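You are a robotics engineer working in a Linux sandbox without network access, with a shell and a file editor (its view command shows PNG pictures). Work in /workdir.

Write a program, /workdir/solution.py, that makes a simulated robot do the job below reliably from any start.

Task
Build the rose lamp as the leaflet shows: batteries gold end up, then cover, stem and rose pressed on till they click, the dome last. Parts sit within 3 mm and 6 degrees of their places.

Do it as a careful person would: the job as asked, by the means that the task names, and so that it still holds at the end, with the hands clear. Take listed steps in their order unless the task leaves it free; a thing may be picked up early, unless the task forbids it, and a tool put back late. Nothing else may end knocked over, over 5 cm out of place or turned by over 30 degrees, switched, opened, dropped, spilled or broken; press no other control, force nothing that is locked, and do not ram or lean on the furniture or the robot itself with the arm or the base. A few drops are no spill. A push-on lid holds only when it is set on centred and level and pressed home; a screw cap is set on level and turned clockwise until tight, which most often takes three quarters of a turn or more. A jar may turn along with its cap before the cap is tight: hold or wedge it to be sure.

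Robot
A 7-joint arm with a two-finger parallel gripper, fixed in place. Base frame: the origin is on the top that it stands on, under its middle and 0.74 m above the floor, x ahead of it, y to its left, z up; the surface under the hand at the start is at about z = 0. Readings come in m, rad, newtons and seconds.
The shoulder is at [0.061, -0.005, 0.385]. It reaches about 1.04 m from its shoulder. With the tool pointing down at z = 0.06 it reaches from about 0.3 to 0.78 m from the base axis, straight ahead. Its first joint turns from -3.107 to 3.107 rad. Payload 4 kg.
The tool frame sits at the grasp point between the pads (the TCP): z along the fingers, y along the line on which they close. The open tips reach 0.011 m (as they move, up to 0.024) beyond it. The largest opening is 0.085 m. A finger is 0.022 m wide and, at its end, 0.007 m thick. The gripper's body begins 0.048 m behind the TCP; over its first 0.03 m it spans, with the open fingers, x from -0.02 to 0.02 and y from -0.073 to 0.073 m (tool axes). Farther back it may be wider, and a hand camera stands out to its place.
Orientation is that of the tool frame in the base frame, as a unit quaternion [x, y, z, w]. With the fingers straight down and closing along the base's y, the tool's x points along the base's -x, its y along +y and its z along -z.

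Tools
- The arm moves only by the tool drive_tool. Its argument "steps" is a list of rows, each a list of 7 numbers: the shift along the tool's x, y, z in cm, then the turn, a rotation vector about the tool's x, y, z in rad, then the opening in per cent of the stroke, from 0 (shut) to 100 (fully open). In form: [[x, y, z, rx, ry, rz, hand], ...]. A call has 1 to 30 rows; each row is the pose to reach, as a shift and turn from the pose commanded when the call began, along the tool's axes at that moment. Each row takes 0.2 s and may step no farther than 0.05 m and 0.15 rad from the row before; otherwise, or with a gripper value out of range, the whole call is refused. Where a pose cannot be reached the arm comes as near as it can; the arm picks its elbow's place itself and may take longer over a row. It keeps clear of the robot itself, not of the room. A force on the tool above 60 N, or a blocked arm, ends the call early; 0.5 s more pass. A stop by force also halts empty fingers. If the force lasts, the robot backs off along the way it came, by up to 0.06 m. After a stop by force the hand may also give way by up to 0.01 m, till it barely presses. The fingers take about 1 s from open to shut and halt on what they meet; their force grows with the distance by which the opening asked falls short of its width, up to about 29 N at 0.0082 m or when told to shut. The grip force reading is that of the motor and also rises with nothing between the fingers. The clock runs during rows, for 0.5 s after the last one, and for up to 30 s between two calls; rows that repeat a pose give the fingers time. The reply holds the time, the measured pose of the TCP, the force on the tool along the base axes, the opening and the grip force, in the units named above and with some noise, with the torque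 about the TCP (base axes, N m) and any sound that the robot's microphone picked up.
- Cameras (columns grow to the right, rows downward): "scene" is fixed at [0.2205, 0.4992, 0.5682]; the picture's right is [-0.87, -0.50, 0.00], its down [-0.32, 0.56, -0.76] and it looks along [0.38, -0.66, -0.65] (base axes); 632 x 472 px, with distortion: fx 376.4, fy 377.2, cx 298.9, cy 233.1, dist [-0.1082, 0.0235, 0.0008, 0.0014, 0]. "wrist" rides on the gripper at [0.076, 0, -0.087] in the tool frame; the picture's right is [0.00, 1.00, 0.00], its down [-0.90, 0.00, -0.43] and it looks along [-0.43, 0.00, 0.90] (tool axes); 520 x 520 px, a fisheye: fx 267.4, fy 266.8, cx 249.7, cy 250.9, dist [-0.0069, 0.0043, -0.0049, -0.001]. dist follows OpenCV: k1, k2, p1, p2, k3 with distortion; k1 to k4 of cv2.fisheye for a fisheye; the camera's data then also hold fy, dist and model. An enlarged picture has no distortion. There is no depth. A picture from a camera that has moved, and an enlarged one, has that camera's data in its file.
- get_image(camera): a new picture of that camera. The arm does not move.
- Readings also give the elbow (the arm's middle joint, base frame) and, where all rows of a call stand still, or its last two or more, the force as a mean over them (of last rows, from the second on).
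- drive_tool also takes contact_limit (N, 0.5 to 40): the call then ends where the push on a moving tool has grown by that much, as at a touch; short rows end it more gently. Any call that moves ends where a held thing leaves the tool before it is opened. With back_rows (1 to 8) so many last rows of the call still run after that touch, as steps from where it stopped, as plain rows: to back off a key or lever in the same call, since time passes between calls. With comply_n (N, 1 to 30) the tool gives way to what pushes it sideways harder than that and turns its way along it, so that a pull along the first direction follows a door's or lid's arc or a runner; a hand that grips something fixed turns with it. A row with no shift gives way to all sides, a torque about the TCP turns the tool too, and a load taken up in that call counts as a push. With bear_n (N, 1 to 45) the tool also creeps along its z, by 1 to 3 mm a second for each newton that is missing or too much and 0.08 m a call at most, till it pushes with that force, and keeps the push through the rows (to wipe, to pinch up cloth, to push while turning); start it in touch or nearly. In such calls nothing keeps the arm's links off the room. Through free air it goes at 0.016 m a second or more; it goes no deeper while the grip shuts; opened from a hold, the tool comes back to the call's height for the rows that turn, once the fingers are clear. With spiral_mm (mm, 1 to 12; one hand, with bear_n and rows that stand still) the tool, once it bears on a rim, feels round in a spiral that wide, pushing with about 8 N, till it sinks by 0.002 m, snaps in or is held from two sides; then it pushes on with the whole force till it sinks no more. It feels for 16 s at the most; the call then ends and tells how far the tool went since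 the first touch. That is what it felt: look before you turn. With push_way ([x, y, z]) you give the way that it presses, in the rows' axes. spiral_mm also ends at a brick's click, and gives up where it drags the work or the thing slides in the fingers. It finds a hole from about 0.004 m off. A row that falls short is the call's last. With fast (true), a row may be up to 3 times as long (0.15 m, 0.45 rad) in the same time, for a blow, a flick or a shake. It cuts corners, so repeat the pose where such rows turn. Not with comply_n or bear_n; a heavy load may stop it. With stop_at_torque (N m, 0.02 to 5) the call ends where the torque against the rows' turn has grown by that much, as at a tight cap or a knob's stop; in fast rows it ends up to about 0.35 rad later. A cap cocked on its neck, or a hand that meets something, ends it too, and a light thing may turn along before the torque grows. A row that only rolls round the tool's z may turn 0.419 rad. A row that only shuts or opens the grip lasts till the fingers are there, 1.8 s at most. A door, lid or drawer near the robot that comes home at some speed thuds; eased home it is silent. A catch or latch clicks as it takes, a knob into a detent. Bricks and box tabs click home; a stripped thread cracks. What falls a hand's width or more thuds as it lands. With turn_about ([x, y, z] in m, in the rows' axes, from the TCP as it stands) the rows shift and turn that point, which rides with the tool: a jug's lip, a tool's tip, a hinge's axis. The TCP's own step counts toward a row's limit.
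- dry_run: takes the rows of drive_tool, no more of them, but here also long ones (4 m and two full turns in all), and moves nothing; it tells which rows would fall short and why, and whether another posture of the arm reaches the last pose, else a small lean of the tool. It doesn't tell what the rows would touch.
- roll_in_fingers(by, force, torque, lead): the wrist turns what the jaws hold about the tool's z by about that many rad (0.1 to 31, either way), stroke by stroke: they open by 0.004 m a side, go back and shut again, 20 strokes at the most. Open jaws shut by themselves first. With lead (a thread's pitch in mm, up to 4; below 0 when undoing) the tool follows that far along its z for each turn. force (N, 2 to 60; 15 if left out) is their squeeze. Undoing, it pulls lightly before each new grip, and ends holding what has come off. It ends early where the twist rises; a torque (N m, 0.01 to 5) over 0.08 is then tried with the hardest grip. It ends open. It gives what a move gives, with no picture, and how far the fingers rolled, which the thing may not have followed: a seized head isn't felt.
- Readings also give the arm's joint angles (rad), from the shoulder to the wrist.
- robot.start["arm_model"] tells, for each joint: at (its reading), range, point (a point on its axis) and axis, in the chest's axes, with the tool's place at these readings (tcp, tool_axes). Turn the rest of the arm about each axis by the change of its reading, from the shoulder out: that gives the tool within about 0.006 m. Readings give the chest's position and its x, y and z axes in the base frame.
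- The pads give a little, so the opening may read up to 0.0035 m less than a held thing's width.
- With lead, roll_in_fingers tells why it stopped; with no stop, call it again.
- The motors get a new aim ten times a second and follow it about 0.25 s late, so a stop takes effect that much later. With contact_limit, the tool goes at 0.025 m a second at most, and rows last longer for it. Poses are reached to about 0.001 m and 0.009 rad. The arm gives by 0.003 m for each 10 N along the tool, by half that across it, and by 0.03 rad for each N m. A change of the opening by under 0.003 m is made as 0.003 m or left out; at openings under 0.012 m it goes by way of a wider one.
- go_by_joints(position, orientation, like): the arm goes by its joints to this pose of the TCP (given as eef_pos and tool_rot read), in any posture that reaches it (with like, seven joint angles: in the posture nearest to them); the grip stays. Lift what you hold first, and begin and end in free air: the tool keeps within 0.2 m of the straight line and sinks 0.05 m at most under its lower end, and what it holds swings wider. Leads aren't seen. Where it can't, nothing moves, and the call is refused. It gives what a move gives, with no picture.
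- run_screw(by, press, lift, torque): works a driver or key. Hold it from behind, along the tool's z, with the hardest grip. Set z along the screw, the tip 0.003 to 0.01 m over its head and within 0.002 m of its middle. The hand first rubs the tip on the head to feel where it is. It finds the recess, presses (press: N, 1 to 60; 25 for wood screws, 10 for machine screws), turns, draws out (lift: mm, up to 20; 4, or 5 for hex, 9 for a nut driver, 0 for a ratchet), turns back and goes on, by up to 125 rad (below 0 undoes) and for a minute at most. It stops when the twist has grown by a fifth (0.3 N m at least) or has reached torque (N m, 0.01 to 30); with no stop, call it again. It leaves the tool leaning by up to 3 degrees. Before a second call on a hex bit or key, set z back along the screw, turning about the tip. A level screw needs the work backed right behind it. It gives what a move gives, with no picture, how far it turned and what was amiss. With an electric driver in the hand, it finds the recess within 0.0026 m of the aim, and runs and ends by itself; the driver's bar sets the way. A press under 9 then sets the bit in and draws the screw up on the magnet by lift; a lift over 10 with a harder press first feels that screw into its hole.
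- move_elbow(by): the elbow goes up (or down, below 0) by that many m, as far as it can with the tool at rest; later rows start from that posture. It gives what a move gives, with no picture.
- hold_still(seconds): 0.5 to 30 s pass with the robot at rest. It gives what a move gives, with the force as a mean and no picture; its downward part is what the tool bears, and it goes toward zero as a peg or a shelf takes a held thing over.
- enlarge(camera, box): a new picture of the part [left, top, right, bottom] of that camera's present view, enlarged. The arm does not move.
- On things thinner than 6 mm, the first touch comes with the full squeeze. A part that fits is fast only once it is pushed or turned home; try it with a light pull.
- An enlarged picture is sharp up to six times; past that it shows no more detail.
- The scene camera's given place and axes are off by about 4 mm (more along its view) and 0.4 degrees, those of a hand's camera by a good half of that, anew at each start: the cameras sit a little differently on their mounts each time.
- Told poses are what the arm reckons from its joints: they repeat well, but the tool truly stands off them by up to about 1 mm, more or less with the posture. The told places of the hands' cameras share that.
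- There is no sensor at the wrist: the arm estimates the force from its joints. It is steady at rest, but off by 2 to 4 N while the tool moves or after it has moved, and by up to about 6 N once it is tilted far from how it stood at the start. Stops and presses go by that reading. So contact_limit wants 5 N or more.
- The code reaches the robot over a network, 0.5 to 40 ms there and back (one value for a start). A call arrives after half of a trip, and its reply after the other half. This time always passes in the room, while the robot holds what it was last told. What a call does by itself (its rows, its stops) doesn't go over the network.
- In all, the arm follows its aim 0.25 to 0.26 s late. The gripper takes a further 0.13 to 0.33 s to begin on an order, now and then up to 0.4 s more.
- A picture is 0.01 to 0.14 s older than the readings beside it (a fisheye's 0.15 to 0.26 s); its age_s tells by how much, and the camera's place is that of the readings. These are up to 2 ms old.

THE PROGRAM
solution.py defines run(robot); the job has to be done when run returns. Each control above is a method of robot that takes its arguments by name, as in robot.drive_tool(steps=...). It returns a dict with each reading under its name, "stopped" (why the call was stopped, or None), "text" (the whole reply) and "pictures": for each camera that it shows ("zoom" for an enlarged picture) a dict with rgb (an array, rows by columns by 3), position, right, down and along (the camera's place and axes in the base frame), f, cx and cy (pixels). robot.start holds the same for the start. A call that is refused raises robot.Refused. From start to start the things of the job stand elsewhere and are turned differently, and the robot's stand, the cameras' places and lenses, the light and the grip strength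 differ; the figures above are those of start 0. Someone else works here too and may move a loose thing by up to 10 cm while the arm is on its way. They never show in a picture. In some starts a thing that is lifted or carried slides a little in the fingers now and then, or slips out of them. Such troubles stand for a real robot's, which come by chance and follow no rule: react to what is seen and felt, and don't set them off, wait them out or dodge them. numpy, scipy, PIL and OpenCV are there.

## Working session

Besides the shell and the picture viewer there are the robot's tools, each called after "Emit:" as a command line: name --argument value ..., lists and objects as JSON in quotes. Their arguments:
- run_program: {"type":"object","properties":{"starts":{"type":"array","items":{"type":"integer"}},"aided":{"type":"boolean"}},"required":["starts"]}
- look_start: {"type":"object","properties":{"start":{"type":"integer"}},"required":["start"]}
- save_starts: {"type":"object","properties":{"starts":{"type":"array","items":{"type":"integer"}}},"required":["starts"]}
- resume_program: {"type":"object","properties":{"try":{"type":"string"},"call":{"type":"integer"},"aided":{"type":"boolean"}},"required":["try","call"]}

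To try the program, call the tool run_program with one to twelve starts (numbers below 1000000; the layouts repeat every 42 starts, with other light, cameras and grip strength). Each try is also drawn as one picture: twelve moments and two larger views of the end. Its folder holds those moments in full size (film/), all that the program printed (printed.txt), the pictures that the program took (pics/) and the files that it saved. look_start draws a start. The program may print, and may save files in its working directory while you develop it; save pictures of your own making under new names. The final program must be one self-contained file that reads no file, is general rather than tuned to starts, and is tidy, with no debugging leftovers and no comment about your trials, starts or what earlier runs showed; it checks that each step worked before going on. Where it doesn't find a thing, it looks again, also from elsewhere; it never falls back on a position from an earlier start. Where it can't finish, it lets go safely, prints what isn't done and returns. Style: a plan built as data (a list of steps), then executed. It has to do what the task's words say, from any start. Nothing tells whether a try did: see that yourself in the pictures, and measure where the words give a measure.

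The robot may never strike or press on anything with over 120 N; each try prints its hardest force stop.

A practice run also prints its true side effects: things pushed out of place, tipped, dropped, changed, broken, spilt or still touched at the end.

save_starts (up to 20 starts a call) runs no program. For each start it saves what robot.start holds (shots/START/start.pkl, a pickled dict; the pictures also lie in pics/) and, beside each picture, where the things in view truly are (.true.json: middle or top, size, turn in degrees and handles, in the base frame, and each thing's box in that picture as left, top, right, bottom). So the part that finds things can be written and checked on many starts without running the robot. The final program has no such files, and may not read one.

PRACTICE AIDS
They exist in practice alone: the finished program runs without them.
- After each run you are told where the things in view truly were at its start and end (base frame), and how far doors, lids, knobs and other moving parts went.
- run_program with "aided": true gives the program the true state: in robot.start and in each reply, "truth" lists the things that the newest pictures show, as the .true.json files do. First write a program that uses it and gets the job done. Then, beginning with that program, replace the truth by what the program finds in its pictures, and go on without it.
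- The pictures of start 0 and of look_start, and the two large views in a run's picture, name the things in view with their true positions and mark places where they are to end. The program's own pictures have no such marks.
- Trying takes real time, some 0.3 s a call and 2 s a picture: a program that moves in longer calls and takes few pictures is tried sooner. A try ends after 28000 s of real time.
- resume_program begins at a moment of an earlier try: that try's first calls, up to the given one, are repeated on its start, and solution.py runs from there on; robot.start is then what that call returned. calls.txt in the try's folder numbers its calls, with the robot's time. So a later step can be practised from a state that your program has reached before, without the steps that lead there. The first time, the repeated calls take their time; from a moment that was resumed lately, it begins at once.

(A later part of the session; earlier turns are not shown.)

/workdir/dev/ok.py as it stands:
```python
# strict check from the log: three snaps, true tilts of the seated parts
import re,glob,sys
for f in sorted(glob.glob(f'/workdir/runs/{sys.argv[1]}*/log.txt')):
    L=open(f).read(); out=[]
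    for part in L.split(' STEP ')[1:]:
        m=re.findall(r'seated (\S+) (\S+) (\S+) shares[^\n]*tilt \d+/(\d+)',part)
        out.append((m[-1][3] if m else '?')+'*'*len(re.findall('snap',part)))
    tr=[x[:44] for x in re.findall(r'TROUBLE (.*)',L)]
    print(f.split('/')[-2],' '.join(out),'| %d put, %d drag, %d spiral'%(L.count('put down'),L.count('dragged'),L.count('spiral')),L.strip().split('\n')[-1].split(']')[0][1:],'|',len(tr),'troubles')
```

Emit:
run_program --starts '[337,40,188,300,194,173,148,168]' --aided true

```text
start 337: the program ran to its end; ended at 1113 s after 675 calls; force stops 0; side effects: none; picture: runs/052_start337/film.png
truly, at the start (base frame, m): lamp base middle [0.342, 0.183, 0.02], turned -21.0 degrees; battery middle [0.509, 0.471, 0.025], turned 132.0 degrees; battery middle [0.503, 0.342, 0.029], turned -137.0 degrees; battery middle [0.463, 0.304, 0.029], turned -137.0 degrees; leaf pick middle [0.639, 0.276, 0.042], turned -137.0 degrees; leaf pick middle [0.595, 0.235, 0.042], turned -137.0 degrees; lamp dome middle [0.36, -0.036, 0.072], turned 57.0 degrees; battery cover middle [0.609, 0.153, 0.037], turned -137.0 degrees; light stem middle [0.514, 0.256, 0.029], turned -137.0 degrees; lamp rose middle [0.679, 0.352, 0.02], turned -141.0 degrees; rose lamp leaflet middle [0.693, 0.007, 0.133], turned -135.0 degrees; lamp parts board middle [0.574, 0.257, 0.009], turned -137.0 degrees
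truly, at the end (base frame, m): lamp base middle [0.342, 0.184, 0.02], turned -21.0 degrees; leaf pick middle [0.378, 0.17, 0.058], turned 159.0 degrees; leaf pick middle [0.306, 0.198, 0.058], turned -21.0 degrees; lamp dome middle [0.342, 0.184, 0.099], turned 91.0 degrees; battery cover middle [0.342, 0.184, 0.053], turned -139.0 degrees; light stem middle [0.342, 0.184, 0.082], turned -129.0 degrees; lamp rose middle [0.343, 0.184, 0.113], turned 84.0 degrees; lamp parts board middle [0.575, 0.257, 0.009], turned -137.0 degrees; rose lamp leaflet middle [0.693, 0.007, 0.133], turned -135.0 degrees
press the rose on: the rose has not clicked, so it might fall if it were let go

start 40: the program ran to its end; ended at 1171 s after 672 calls; force stops 0; side effects: none; picture: runs/052_start40/film.png
truly, at the start (base frame, m): lamp base middle [0.361, 0.128, 0.02], turned -39.0 degrees; battery middle [0.523, 0.423, 0.025], turned 151.0 degrees; battery middle [0.556, 0.392, 0.025], turned -40.0 degrees; battery middle [0.659, 0.332, 0.025], turned -166.0 degrees; leaf pick middle [0.605, 0.251, 0.042], turned -135.0 degrees; leaf pick middle [0.562, 0.208, 0.042], turned -135.0 degrees; lamp dome middle [0.341, -0.066, 0.072], turned 36.0 degrees; battery cover middle [0.58, 0.127, 0.037], turned -135.0 degrees; light stem middle [0.602, 0.33, 0.006], turned -75.0 degrees; lamp rose middle [0.694, 0.216, 0.038], turned -177.0 degrees; lamp parts board middle [0.541, 0.23, 0.009], turned -135.0 degrees; rose lamp leaflet middle [0.657, -0.028, 0.133], turned -135.0 degrees
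truly, at the end (base frame, m): lamp base middle [0.362, 0.128, 0.02], turned -39.0 degrees; leaf pick middle [0.392, 0.104, 0.058], turned -40.0 degrees; leaf pick middle [0.332, 0.152, 0.058], turned -39.0 degrees; lamp dome middle [0.362, 0.129, 0.099], turned 67.0 degrees; battery cover middle [0.362, 0.128, 0.053], turned -149.0 degrees; light stem middle [0.362, 0.128, 0.082], turned 53.0 degrees; lamp rose middle [0.362, 0.128, 0.113], turned 71.0 degrees; lamp parts board middle [0.541, 0.23, 0.009], turned -135.0 degrees; rose lamp leaflet middle [0.657, -0.028, 0.133], turned -135.0 degrees
press the rose on: the rose has not clicked, so it might fall if it were let go

start 188: the program ran to its end; ended at 1265 s after 702 calls; force stops 0; side effects: none; picture: runs/052_start188/film.png
truly, at the start (base frame, m): lamp base middle [0.384, 0.068, 0.02], turned 18.0 degrees; battery middle [0.59, 0.358, 0.025], turned 165.0 degrees; battery middle [0.61, 0.328, 0.025], turned 55.0 degrees; battery middle [0.654, 0.327, 0.025], turned 143.0 degrees; leaf pick middle [0.64, 0.216, 0.042], turned -135.0 degrees; leaf pick middle [0.598, 0.173, 0.042], turned -135.0 degrees; lamp dome middle [0.369, -0.18, 0.072], turned -59.0 degrees; battery cover middle [0.615, 0.092, 0.037], turned -135.0 degrees; light stem middle [0.684, 0.255, 0.006], turned -48.0 degrees; lamp rose middle [0.721, 0.224, 0.02], turned -19.0 degrees; rose lamp leaflet middle [0.693, -0.064, 0.133], turned -135.0 degrees; lamp parts board middle [0.576, 0.194, 0.009], turned -135.0 degrees
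truly, at the end (base frame, m): lamp base middle [0.385, 0.07, 0.02], turned 17.0 degrees; leaf pick middle [0.422, 0.082, 0.058], turned 18.0 degrees; leaf pick middle [0.348, 0.059, 0.058], turned -163.0 degrees; lamp dome middle [0.384, 0.071, 0.099], turned -96.0 degrees; battery cover middle [0.385, 0.07, 0.053], turned -106.0 degrees; light stem middle [0.385, 0.07, 0.082], turned 68.0 degrees; lamp rose middle [0.385, 0.07, 0.113], turned 122.0 degrees; lamp parts board middle [0.576, 0.194, 0.009], turned -135.0 degrees; rose lamp leaflet middle [0.693, -0.064, 0.133], turned -135.0 degrees
press the rose on: the rose has not clicked, so it might fall if it were let go

start 300: the program ran to its end; ended at 1116 s after 647 calls; force stops 0; side effects: none; picture: runs/052_start300/film.png
truly, at the start (base frame, m): lamp base middle [0.383, 0.169, 0.02], turned -13.0 degrees; battery middle [0.505, 0.424, 0.025], turned 17.0 degrees; battery middle [0.653, 0.447, 0.025], turned 87.0 degrees; battery middle [0.812, 0.329, 0.025], turned -24.0 degrees; leaf pick middle [0.705, 0.276, 0.042], turned -135.0 degrees; leaf pick middle [0.662, 0.234, 0.042], turned -135.0 degrees; lamp dome middle [0.43, -0.076, 0.072], turned 127.0 degrees; battery cover middle [0.68, 0.152, 0.037], turned -135.0 degrees; light stem middle [0.581, 0.251, 0.029], turned -135.0 degrees; lamp rose middle [0.672, 0.329, 0.038], turned -148.0 degrees; rose lamp leaflet middle [0.773, 0.016, 0.133], turned -136.0 degrees
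truly, at the end (base frame, m): lamp base middle [0.383, 0.169, 0.02], turned -13.0 degrees; leaf pick middle [0.42, 0.161, 0.058], turned 166.0 degrees; leaf pick middle [0.346, 0.178, 0.058], turned 167.0 degrees; lamp dome middle [0.384, 0.17, 0.099], turned 163.0 degrees; battery cover middle [0.383, 0.169, 0.053], turned -21.0 degrees; light stem middle [0.383, 0.169, 0.083], turned -56.0 degrees; lamp rose middle [0.384, 0.17, 0.114], turned 73.0 degrees; lamp parts board middle [0.641, 0.255, 0.009], turned -135.0 degrees; rose lamp leaflet middle [0.773, 0.016, 0.133], turned -136.0 degrees
press the rose on: the rose has not clicked, so it might fall if it were let go

start 194: the program ran to its end; ended at 1137 s after 644 calls; force stops 0; side effects: none; picture: runs/052_start194/film.png
truly, at the start (base frame, m): lamp base middle [0.371, 0.071, 0.02], turned -12.0 degrees; battery middle [0.54, 0.357, 0.025], turned -59.0 degrees; battery middle [0.667, 0.323, 0.025], turned -60.0 degrees; battery middle [0.749, 0.321, 0.025], turned -1.0 degrees; leaf pick middle [0.709, 0.221, 0.042], turned -127.0 degrees; leaf pick middle [0.673, 0.173, 0.042], turned -127.0 degrees; lamp dome middle [0.485, -0.087, 0.072], turned -151.0 degrees; battery cover middle [0.701, 0.095, 0.037], turned -127.0 degrees; light stem middle [0.59, 0.18, 0.029], turned -127.0 degrees; lamp rose middle [0.793, 0.18, 0.038], turned -145.0 degrees
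truly, at the end (base frame, m): lamp base middle [0.371, 0.071, 0.02], turned -12.0 degrees; leaf pick middle [0.333, 0.08, 0.058], turned 168.0 degrees; leaf pick middle [0.409, 0.064, 0.058], turned 167.0 degrees; lamp dome middle [0.371, 0.072, 0.099], turned -120.0 degrees; battery cover middle [0.371, 0.071, 0.053], turned -17.0 degrees; light stem middle [0.371, 0.071, 0.082], turned -112.0 degrees; lamp rose middle [0.371, 0.072, 0.113], turned 80.0 degrees; lamp parts board middle [0.649, 0.191, 0.009], turned -127.0 degrees; rose lamp leaflet middle [0.763, -0.063, 0.133], turned -135.0 degrees
press the rose on: the rose has not clicked, so it might fall if it were let go

start 173: the program ran to its end; ended at 1375 s after 761 calls; force stops 0; side effects: none; picture: runs/052_start173/film.png
truly, at the start (base frame, m): lamp base middle [0.342, -0.125, 0.02], turned 48.0 degrees; battery middle [0.776, -0.102, 0.025], turned -161.0 degrees; battery middle [0.704, -0.084, 0.025], turned 58.0 degrees; battery middle [0.628, -0.117, 0.025], turned -89.0 degrees; leaf pick middle [0.705, -0.3, 0.042], turned 180.0 degrees; leaf pick middle [0.645, -0.3, 0.042], turned 180.0 degrees; lamp dome middle [0.31, -0.339, 0.072], turned 177.0 degrees; battery cover middle [0.6, -0.37, 0.037], turned 180.0 degrees; light stem middle [0.6, -0.23, 0.029], turned 180.0 degrees; lamp rose middle [0.778, -0.323, 0.02], turned 17.0 degrees
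truly, at the end (base frame, m): lamp base middle [0.343, -0.125, 0.02], turned 48.0 degrees; leaf pick middle [0.368, -0.096, 0.058], turned 49.0 degrees; leaf pick middle [0.317, -0.154, 0.058], turned 48.0 degrees; lamp dome middle [0.343, -0.124, 0.099], turned -140.0 degrees; battery cover middle [0.343, -0.125, 0.053], turned -84.0 degrees; light stem middle [0.343, -0.125, 0.082], turned -90.0 degrees; lamp rose middle [0.343, -0.125, 0.113], turned -136.0 degrees; lamp parts board middle [0.645, -0.27, 0.009], turned -180.0 degrees
press the cover on: the cover is no longer where it was
press the rose on: the rose does not go in
press the rose on: the rose has not clicked, so it might fall if it were let go

start 148: the program ran to its end; ended at 1382 s after 747 calls; force stops 0; side effects: none; picture: runs/052_start148/film.png
truly, at the start (base frame, m): lamp base middle [0.413, 0.068, 0.02], turned -52.0 degrees; battery middle [0.538, 0.373, 0.025], turned 164.0 degrees; battery middle [0.482, 0.374, 0.025], turned 87.0 degrees; battery middle [0.534, 0.237, 0.029], turned -135.0 degrees; leaf pick middle [0.711, 0.216, 0.042], turned -135.0 degrees; leaf pick middle [0.668, 0.173, 0.042], turned -135.0 degrees; lamp dome middle [0.443, -0.128, 0.072], turned -20.0 degrees; battery cover middle [0.686, 0.092, 0.037], turned -135.0 degrees; light stem middle [0.77, 0.285, 0.006], turned -26.0 degrees; lamp rose middle [0.685, 0.383, 0.02], turned 39.0 degrees
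truly, at the end (base frame, m): lamp base middle [0.414, 0.068, 0.02], turned -52.0 degrees; leaf pick middle [0.391, 0.099, 0.058], turned 128.0 degrees; leaf pick middle [0.438, 0.038, 0.058], turned 128.0 degrees; lamp dome middle [0.413, 0.069, 0.099], turned 5.0 degrees; battery cover middle [0.414, 0.068, 0.053], turned -43.0 degrees; light stem middle [0.414, 0.068, 0.082], turned 107.0 degrees; lamp rose middle [0.414, 0.068, 0.113], turned 134.0 degrees; lamp parts board middle [0.647, 0.194, 0.009], turned -135.0 degrees; rose lamp leaflet middle [0.763, -0.064, 0.133], turned -135.0 degrees
press the rose on: the rose has not clicked, so it might fall if it were let go

start 168: the program ran to its end; ended at 1343 s after 755 calls; force stops 0; side effects: none; picture: runs/052_start168/film.png
truly, at the start (base frame, m): lamp base middle [0.442, -0.002, 0.02], turned 150.0 degrees; battery middle [0.492, 0.315, 0.025], turned -40.0 degrees; battery middle [0.52, 0.385, 0.025], turned 146.0 degrees; battery middle [0.499, 0.201, 0.029], turned -135.0 degrees; leaf pick middle [0.675, 0.18, 0.042], turned -135.0 degrees; leaf pick middle [0.633, 0.138, 0.042], turned -135.0 degrees; lamp dome middle [0.411, -0.201, 0.072], turned 63.0 degrees; battery cover middle [0.651, 0.056, 0.037], turned -135.0 degrees; light stem middle [0.751, 0.221, 0.006], turned -19.0 degrees; lamp rose middle [0.745, 0.139, 0.038], turned 5.0 degrees; lamp parts board middle [0.612, 0.159, 0.009], turned -135.0 degrees
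truly, at the end (base frame, m): lamp base middle [0.442, -0.002, 0.02], turned 150.0 degrees; leaf pick middle [0.409, 0.017, 0.058], turned 150.0 degrees; leaf pick middle [0.476, -0.021, 0.058], turned -30.0 degrees; lamp dome middle [0.443, -0.002, 0.099], turned 83.0 degrees; battery cover middle [0.442, -0.002, 0.053], turned -79.0 degrees; lamp rose middle [0.443, -0.002, 0.113], turned -139.0 degrees; lamp parts board middle [0.612, 0.159, 0.009], turned -135.0 degrees; rose lamp leaflet middle [0.728, -0.099, 0.133], turned -135.0 degrees
press the stem on: the stem is no longer where it was
press the rose on: the rose has not clicked, so it might fall if it were let go
```

```bash
cd /workdir; ls; cat build.sh; python3 dev/ok.py 052 2>&1 | tail -40
```

```text
__pycache__
build.sh
dev
log.txt
pics
runs
sheet.py
shots
solution.py
src
start0
tab.py
tmp
#!/bin/bash
cd /workdir; cat src/*.py "$@" > solution.py; python3 -m py_compile solution.py
052_start148 0 0 0 0* 1* 0 0 1* 0 | 1 put, 0 drag, 4 spiral 747 p159 1382/1398s | 1 troubles
052_start168 0 0 0 0* 0* 0 0 0* 0 | 1 put, 0 drag, 1 spiral 755 p170 1343/1343s | 2 troubles
052_start173 0 0 0 0* 0* 0 0 2* 0 | 0 put, 0 drag, 8 spiral 761 p172 1375/1377s | 4 troubles
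052_start188 0 0 0 0* 0* 0 0 0* 0 | 1 put, 0 drag, 3 spiral 702 p157 1265/1280s | 1 troubles
052_start194 0 0 0 0* 0* 0 0 1* 0 | 0 put, 0 drag, 2 spiral 644 p141 1137/1151s | 1 troubles
052_start300 0 0 0 0* 0* 0 0 3* 0 | 0 put, 0 drag, 3 spiral 647 p146 1116/1101s | 1 troubles
052_start337 0 0 0 0* 0* 0 0 1* 0 | 0 put, 0 drag, 0 spiral 675 p148 1113/1140s | 1 troubles
052_start40 0 0 0 0* 1* 0 0 1* 0 | 0 put, 1 drag, 1 spiral 672 p147 1171/1238s | 1 troubles
```

```bash
cd /workdir; ./build.sh; wc solution.py; awk 'length>120' solution.py; cat src/*.py > tmp/plain.py; python3 tmp/unused.py; diff tmp/final_048.py solution.py
```

```text
  2133  13437 109681 solution.py
unused def run
no doc __init__ 13
980,982c980,981
<     def dome_axes(self, knob, tilts):
<         """The axes of a dome with one of these tilts (degrees), by where the pictures show its brass rim."""
<         axes = np.vstack([turns_about_z(180) @ rot_y(rad(tilt)) for tilt in tilts])
---
>     def rim_gold(self, knob, axes):
>         """How much of a dome's brass rim the pictures show, for each of some ways to turn it about its knob."""
985,987c984,991
<             pixels = view.pixels(rims)
<             gold += np.sum(view.shows(pixels) * sample(view.colour("gold"), pixels), axis=1)
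<         return axes[np.argmax(gold)]
---
>             pixels, near = view.pixels(rims), cv2.dilate(view.colour("gold"), np.ones((3, 3)))
>             gold += np.mean(view.shows(pixels) * sample(near, pixels), axis=1)
>         return gold
> 
>     def dome_axes(self, knob, tilts):
>         """The likeliest axes of a dome with one of these tilts (degrees)."""
>         axes = np.vstack([turns_about_z(180) @ rot_y(rad(tilt)) for tilt in tilts])
>         return axes[np.argmax(self.rim_gold(knob, axes))]
1021a1026,1029
>         def rank(pair):  # seen from one side only, a dome's knob suits every way that the dome may rest
>             score, thing = pair
>             return -score - (min(self.rim_gold(thing.middle, thing.pose.R[None])[0], 0.35) if name == "dome" else 0)
> 
1040c1048
<         return sorted(map(self.polish, chosen), key=lambda pair: -pair[0])
---
>         return sorted(map(self.polish, chosen), key=rank)
1576,1577c1584,1585
<             least = 0.25 if thing.name == "rose" else 0.12  # uneven petals look like a slight tilt
<             differs = angle_between(*ups) > least or abs((free.pose.p - best.pose.p)[2]) > 0.003
---
>             tilt, lift = (0.25, 0.006) if thing.name == "rose" else (0.12, 0.003)  # uneven petals feign some of both
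>             differs = angle_between(*ups) > tilt or abs((free.pose.p - best.pose.p)[2]) > lift
1826,1828c1834,1838
<         starts = [pads @ Pose([0, 0, 0], rot_y(turn)) @ pads.inv() @ held.raised(-slide)
<                   for slide, turn in product((0.0, 0.006, 0.012), turns)
<                   if room.grasp.width > 0.005]  # an edge shows neither
---
>         changes = [*product((0.0, 0.006, 0.012), turns)] if room.grasp.width > 0.005 else []  # an edge shows neither
>         if thing.name == "rose":  # it may also ride up between the pads
>             changes.append((-0.004, 0.0))
>         starts = [pads @ Pose([0, 0, 0], rot_y(turn)) @ pads.inv() @ held.raised(-slide) for slide, turn in changes]
>         doubts = [0.25 if turn else 0.15 for _, turn in changes]
1830,1832c1840,1842
<         fits = [fit_outline(thing.kind.shape, start, [view], leeway, pads, 0.004, room.screens(thing))
<                 for start in [tool @ self.first_hold] + starts]
<         thing.pose = max(fits, key=lambda fit: fit[1] + 0.25 * (fit is fits[0]))[0]
---
>         poses, shares = zip(*[fit_outline(thing.kind.shape, start, [view], leeway, pads, 0.004, room.screens(thing))
>                               for start in [tool @ self.first_hold] + starts])
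>         thing.pose = poses[np.argmax(np.subtract(shares, [0.0] + doubts))]
1932a1943,1944
>         if step.part == "rose" and not arm.clicked and self.room.held.misses < TRIES:
>             raise Trouble("the rose has not clicked, so it might fall if it were let go")
```

```bash
cd /workdir; cp solution.py tmp/final_052.py; rm -rf tmp/src_052; cp -r src tmp/src_052; sed -n 1,420p solution.py
```

```text
"""Builds the rose lamp: finds the parts with the wrist camera and fits them as the leaflet shows."""
from collections import namedtuple
from contextlib import suppress
from functools import lru_cache
from itertools import product, takewhile

import cv2
import numpy as np
from scipy.spatial.transform import Rotation

rad = np.radians
UP = np.array([0.0, 0.0, 1.0])


class Trouble(Exception):
    """A step did not work out; it may be tried again."""


class Blocked(Trouble):
    """The arm can't get to where it is sent."""


# ---------------------------------------------------------------- geometry

def unit(v):
    v = np.asarray(v, float)
    return v / np.maximum(np.linalg.norm(v, axis=-1, keepdims=True), 1e-12)


def wrap(angle):
    return (angle + np.pi) % (2 * np.pi) - np.pi


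def spin(vector):
    return Rotation.from_rotvec(vector).as_matrix()


def turn_of(matrix):
    return Rotation.from_matrix(matrix).as_rotvec()


def rot_y(a):
    return np.array([[np.cos(a), 0, np.sin(a)], [0, 1, 0], [-np.sin(a), 0, np.cos(a)]])


def rot_z(a):
    return np.array([[np.cos(a), -np.sin(a), 0], [np.sin(a), np.cos(a), 0], [0, 0, 1]])


@lru_cache(maxsize=None)
def turns_about_z(count):
    return np.array([rot_z(2 * np.pi * k / count) for k in range(count)])


def level(heading):
    return np.array([np.cos(heading), np.sin(heading), 0.0])


def angle_between(a, b):
    return float(np.arccos(np.clip(unit(a) @ unit(b), -1, 1)))


def swing(a, b):
    """The shortest rotation that takes direction a to direction b."""
    axis = np.cross(a, b)
    if np.linalg.norm(axis) < 1e-9:
        axis = np.cross(a, [0.6, 0.8, 0.0])
    return spin(unit(axis) * angle_between(a, b))


def aim(heading, pitch=0.0, roll=0.0):
    """Tool axes. The camera faces the heading; pitch swings the fingers from straight down
    toward the heading and roll swings them to its left."""
    return rot_z(heading) @ rot_y(-pitch) @ spin([roll, 0, 0]) @ np.diag([-1.0, 1.0, -1.0])


class Pose:
    """A place p and axes R (columns)."""

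    def __init__(self, p, R=None):
        self.p = np.array(p, float)
        self.R = np.eye(3) if R is None else np.array(R, float)

    def __matmul__(self, other):
        return Pose(self.at(other.p), self.R @ other.R)

    def at(self, points):
        return np.asarray(points, float) @ self.R.T + self.p

    def inv(self):
        return Pose(-self.R.T @ self.p, self.R.T)

    def moved(self, shift):
        return Pose(self.p + shift, self.R)

    def raised(self, height):
        return self.moved(height * UP)

    def turned(self, angle):
        return Pose(self.p, self.R @ rot_z(angle))

    @property
    def axis(self):
        return self.R[:, 2]

    @property
    def yaw(self):
        return float(np.arctan2(self.R[1, 0], self.R[0, 0]))


ORIGIN = Pose([0, 0, 0])


def line(a, b, stride=0.03, twist=0.12):
    """Evenly spaced poses from a (left out) to b."""
    turn = turn_of(a.R.T @ b.R)
    n = int(max(1, np.ceil(np.linalg.norm(b.p - a.p) / stride), np.ceil(np.linalg.norm(turn) / twist)))
    return [Pose(a.p + (b.p - a.p) * k / n, a.R @ spin(turn * k / n)) for k in range(1, n + 1)]


def spread(spots, apart):
    """Those of the spots that lie this far from all that were taken before them."""
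    taken = []
    for spot in spots:
        if all(np.linalg.norm((spot - other)[:2]) > apart for other in taken):
            taken.append(spot)
    return taken


def solid(pose, low, high, rounded=False):
    """A block, or a cylinder along z, from low to high in the axes of a pose.
    It is kept as slabs: rows of a normal, the offset of the middle and half the thickness."""
    half = np.abs(np.subtract(high, low)) / 2
    normals, halves = np.eye(3), half
    if rounded:
        normals = np.array([level(t) for t in np.arange(6) * np.pi / 6] + [UP])
        halves = [half[0]] * 6 + [half[2]]
    normals = normals @ pose.R.T
    return np.column_stack([normals, normals @ pose.at(np.add(low, high) / 2), halves])


def skin(front, back, step, rounded=False):
    """Points on a tapering block, or a cone, between two rectangles (x from, x to, y from, y to, z)."""
    front, back = np.array(front, float), np.array(back, float)
    points = []
    for x0, x1, y0, y1, z in np.linspace(front, back, 1 + int(np.ceil(abs(front[4] - back[4]) / step))):
        u, v = (a.ravel() for a in np.meshgrid(*[np.linspace(-1, 1, 1 + int(np.ceil(abs(size) / step)))
                                                 for size in (x1 - x0, y1 - y0)]))
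        out = np.maximum(np.abs(u), np.abs(v))
        if rounded:
            u, v = np.array([u, v]) * out / np.maximum(np.hypot(u, v), 1e-9)
        layer = np.column_stack([x0 + (x1 - x0) * (u + 1) / 2, y0 + (y1 - y0) * (v + 1) / 2, np.full(len(u), z)])
        points.append(layer[out == 1] if points else layer)
    return np.vstack(points)


class Solids:
    """Several solids, to keep away from or to be hidden by."""

    def __init__(self, solids):
        slabs = np.array([np.resize(s, (7, 5)) for s in solids], np.float32)
        self.normals, self.offsets, self.halves = slabs[..., :3], slabs[..., 3:4], slabs[..., 4:]

    def gap(self, points):
        """How far each point is from the nearest solid, at the least."""
        outside = self.normals @ points.T.astype(np.float32)
        outside -= self.offsets
        np.abs(outside, out=outside)
        outside -= self.halves
        return outside.max(axis=1).min(axis=0)

    def hide(self, eye, points, margin=0.0008):
        """Which points lie in or behind a solid as seen from the eye."""
        start, way = self.normals @ eye[:, None] - self.offsets, self.normals @ (points - eye).T + 1e-12
        a, b = (-self.halves - margin - start) / way, (self.halves + margin - start) / way
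        enter, leave = np.minimum(a, b).max(axis=1), np.maximum(a, b).min(axis=1)
        return np.any((enter < leave) & (enter < 1) & (enter > 0), axis=0)


# ---------------------------------------------------------------- the arm

STROKE = 0.085
PAD = 0.011  # half the width of a finger
CAMERA = Pose([0.076, 0, -0.087], rot_y(-np.arcsin(0.43)) @ rot_z(np.pi / 2))


def tip_reach(opening):
    """How far the fingertips reach beyond the TCP; they swing forward as they shut."""
    return np.sqrt(0.0575 ** 2 - (opening / 2 - 0.0057) ** 2) - 0.0333


def hand_blocks(opening):
    """What the camera sees of the fingers and the palm, as blocks in the tool's axes."""
    y, z = opening / 2, tip_reach(opening)
    links = ((PAD, 0.007, 0.0, 0.038), (0.009, 0.014, 0.006, 0.04), (0.015, 0.031, 0.036, 0.06))
    blocks = [((-x, side * y, z - far), (x, side * (y + thick), z - near))
              for side in (-1, 1) for x, thick, near, far in links]
    return blocks + [((-0.02, -0.073, -0.095), (0.02, 0.073, -0.048))]


@lru_cache(maxsize=None)
def hand_points(opening):
    """Points on the hand, its camera and the wrist, and the room that each of them needs (drawn in mm)."""
    y, z = 500 * opening, 1000 * tip_reach(opening)
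    wide = 63 + 0.25 * y
    finger = [(skin((-11, 11, y, y + 7, z), (-11, 11, y, y + 7, z - 38), 5), 0),
              (skin((-7.5, 7.5, y + 7, y + 13, z - 6.5), (-13.5, 13.5, y + 7, y + 32, z - 45), 6), 0),
              (skin((-14, 14, y, y + 32, z - 45), (-20, 20, 0, wide, -70), 9), 1),
              (skin((-20, 20, 0, wide, -70), (-20, 20, 0, wide - 8, -88), 10), 1)]
    parts = finger + [(points * [1, -1, 1], room) for points, room in finger] + [
        (skin((-12, 12, -20, 20, -48), (-38, 38, -40, 40, -100), 9, True), 1),
        (skin((-38, 38, -38, 38, -100), (-38, 38, -38, 38, -200), 14, True), 3),
        (skin((-42, 42, -42, 42, -200), (-50, 50, -50, 50, -360), 22, True), 8),
        (skin((-55, -30, -18, 18, -84), (-55, -30, -18, 18, -121), 10), 1),
        (skin((72, 90, -15, 15, -83), (58, 98, -15, 15, -100), 9), 2),
        (skin((50, 98, -15, 15, -105), (33, 85, -15, 15, -125), 12), 2),
        (skin((33, 79, -46, 46, -132), (33, 79, -46, 46, -173), 14), 3)]
    return (np.vstack([points for points, _ in parts]) / 1000,
            np.concatenate([np.full(len(points), room / 1000) for points, room in parts]))


class Chain:
    """Closed-form kinematics of the arm with its elbow straight up."""

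    def __init__(self, start):
        model = start["arm_model"]
        points = np.array(model["point"])
        self.shoulder = np.array(start["chest position"]) + [points[0][0], points[0][1], 0.0]
        self.upper = np.linalg.norm(points[3] - points[1])
        self.fore = np.linalg.norm(points[5] - points[3])
        self.hand = np.linalg.norm(np.array(model["tcp"]) - points[5])
        self.low, self.high = np.array(model["range"]).T

    def pose(self, q):
        R = rot_z(q[0]) @ rot_y(q[1])
        p = self.shoulder + self.upper * R[:, 2]
        R = R @ rot_z(-q[2]) @ rot_y(q[3])
        p = p + self.fore * R[:, 2]
        R = R @ rot_z(-q[4]) @ rot_y(q[5]) @ rot_z(np.pi - q[6])
        return Pose(p + self.hand * R[:, 2], R)

    def joints(self, pose):
        """Joint angles for a tool pose, or None beyond the reach."""
        w = pose.p - self.hand * pose.axis - self.shoulder
        far = np.linalg.norm(w)
        bend = (far ** 2 - self.upper ** 2 - self.fore ** 2) / (2 * self.upper * self.fore)
        if abs(bend) >= 1:
            return None
        q1, q4 = np.arctan2(w[1], w[0]), np.arccos(bend)
        q2 = np.arccos(w[2] / far) - np.arctan2(self.fore * np.sin(q4), self.upper + self.fore * bend)
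        M = (rot_z(q1) @ rot_y(q2 + q4)).T @ pose.R
        return np.array([q1, q2, 0.0, q4, -np.arctan2(M[1, 2], M[0, 2]), np.arccos(np.clip(M[2, 2], -1, 1)),
                         wrap(np.pi - np.arctan2(M[2, 1], -M[2, 0]))])

    def stretch(self, pose):
        """The share of the arm's length that a pose takes."""
        return np.linalg.norm(pose.p - self.hand * pose.axis - self.shoulder) / (self.upper + self.fore)

    def ease(self, pose):
        """How far (rad) a pose is from the ends of the joints and from singular postures."""
        q = self.joints(pose)
        if q is None:
            return -1.0
        wrist = pose.p - self.hand * pose.axis - self.shoulder
        return min(np.min(q - self.low), np.min(self.high - q), q[3] - 0.25, q[5] - 0.15, 2.2 - abs(q[4]),
                   1.9 - abs(q[0]), 5 * (np.hypot(*wrist[:2]) - 0.2))

    def elbow(self, q):
        return self.shoulder + self.upper * (rot_z(q[0]) @ rot_y(q[1]))[:, 2]

    def forearm(self, pose):
        """Points from the elbow to the wrist."""
        return np.linspace(self.elbow(self.joints(pose)), pose.p - self.hand * pose.axis, 9)

    def stray(self, q):
        """How far the elbow is from its highest place."""
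        upright = self.joints(self.pose(q))
        return 0.0 if upright is None else np.linalg.norm(self.elbow(q) - self.elbow(upright))

    def nearest(self, q, pose):
        """The joint angles in which the arm, moving them as little as it can, gets from q to a pose nearby."""
        def towards(other):
            return np.concatenate([other.p - now.p, turn_of(other.R @ now.R.T)])

        now = self.pose(q)
        slope = np.column_stack([towards(self.pose(q + 1e-5 * e)) / 1e-5 for e in np.eye(7)])
        return q + np.linalg.pinv(slope, 0.01) @ towards(pose)

    def inward(self, point):
        """The heading from a point to the arm's base."""
        return float(np.arctan2(self.shoulder[1] - point[1], self.shoulder[0] - point[0]))

    def arc(self, a, b, qa=None):
        """Poses from a to b along which the joints turn evenly and the height changes evenly."""
        qa, qb = self.joints(a) if qa is None else qa, self.joints(b)
        if qa is None or qb is None:
            return None
        n = 1 + int(np.abs(qb - qa).max() / 0.25)
        while True:
            shares = np.linspace(0, 1, n + 1)
            path = [self.pose(qa + s * (qb - qa)) for s in shares]
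            path = [pose.raised(a.p[2] + s * (b.p[2] - a.p[2]) - pose.p[2]) for s, pose in zip(shares, path)]
            longest = max(max(np.linalg.norm(u.p - v.p) / 0.035, np.linalg.norm(turn_of(u.R.T @ v.R)) / 0.13)
                          for u, v in zip(path, path[1:]))
            if longest <= 1:
                return path[1:]
            n = int(n * longest) + 1


class Arm:
    """Moves the tool through poses and keeps the newest readings."""

    def __init__(self, robot):
        self.robot = robot
        self.chain = Chain(robot.start)
        self.now = robot.start
        self.asked = STROKE
        self.clicked = False
        self.knocks = 0

    @property
    def pose(self):
        return Pose(self.now["eef_pos"], Rotation.from_quat(self.now["tool_rot"]).as_matrix())

    @property
    def q(self):
        return np.array(self.now["joint angles"])

    @property
    def opening(self):
        return self.now["opening"]

    def take(self, reply):
        """Keeps the readings of a move. Tells why it was stopped, if it was."""
        self.now = reply
        self.clicked |= any(sound in str(reply.get("heard")) for sound in ("snap", "click"))
        if "left the tool" in (reply["stopped"] or ""):
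            raise Trouble("the part slipped out of the fingers")
        return reply["stopped"]

    def drive(self, poses, **options):
        """One call through the poses."""
        back = self.pose.inv()
        hand = float(np.clip(100 * self.asked / STROKE, 0, 100))
        steps = [[*map(float, 100 * step.p), *map(float, turn_of(step.R)), hand] for step in (back @ p for p in poses)]
        return self.take(self.robot.drive_tool(steps=steps, **options))

    def follow(self, path):
        """Drives through the poses, in as few calls as the rows' limits allow.
        Where the arm meets something, it goes back a little."""
        while path:
            here = self.pose
            path = line(here, path[0], 0.048, 0.145) + path[1:]
            n = 1
            while n < min(30, len(path)) and np.linalg.norm(turn_of(here.R.T @ path[n].R)) < 2.9:
                n += 1
            if self.drive(path[:n]):
                why, way = self.now["stopped"], [here] + path[:n]
                reached = np.argmin([np.linalg.norm(pose.at(CAMERA.p) - self.pose.at(CAMERA.p)) for pose in way])
                self.knocks += 1
                self.drive(line(self.pose, way[max(reached - 2, 0)]))
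                raise Blocked("the arm was " + why)
            path = path[n:]

    def sweep(self, path, leeway):
        """Follows a path that turns the tool in free air only. The elbow strays as the tool turns, and is
        brought back up before it has strayed farther than the leeway."""
        q, done = self.q, 0
        for k, (pose, after) in enumerate(zip(path, path[1:]), 1):
            q = self.chain.nearest(self.chain.nearest(q, pose), after)
            if self.chain.stray(q) > leeway and not np.allclose(pose.R, after.R, atol=1e-3):
                self.follow(path[done:k])
                self.raise_elbow()
                q, done = self.q, k
        self.follow(path[done:])

    def go(self, pose, stride=0.03):
        self.follow(line(self.pose, pose, stride) + [pose])

    def settle(self, pose):
        """Goes to a pose nearby as exactly as the arm can."""
        self.go(pose, 0.01)
        for _ in range(3):
            if np.linalg.norm(self.pose.p - pose.p) > 0.0003:
                self.follow([pose] * 2)

    def bear(self, force, path=None, **options):
        """Pushes straight down with this force, for a while or along a path."""
        way = [float(x) for x in -self.pose.R[2]]
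        return self.drive(path or [self.pose] * 10, bear_n=force, push_way=way, **options)

    def feel(self, pose, limit, stride):
        """Creeps toward a pose till the push on the tool has grown by the limit. Tells whether it did."""
        path = line(self.pose, pose, stride) + [pose]
        return any(self.drive(path[k:k + 30], contact_limit=limit) for k in range(0, len(path), 30))

    def raise_elbow(self):
        """Brings the elbow back up. The tool swings by a few millimetres meanwhile."""
        if self.chain.stray(self.q) > 0.08:
            self.take(self.robot.move_elbow(by=0.3))
        upright = self.chain.joints(self.pose)
        if self.chain.stray(self.q) > 0.012 and abs(upright[6] - self.q[6]) < np.pi:
            with suppress(self.robot.Refused):
                self.take(self.robot.go_by_joints(position=self.now["eef_pos"], orientation=self.now["tool_rot"],
                                                  like=[float(x) for x in upright]))

    def grip(self, opening):
        self.asked = min(opening, STROKE)
        self.drive([self.pose] * 2)
        return self.opening


# ---------------------------------------------------------------- pictures

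WOOD = (0.12, -0.25)  # the table's hues
BURNT = 250  # a pixel this bright has lost some of its colour


def soft(x, width):
    return np.clip(0.5 + x / (2 * width), 0, 1)
```

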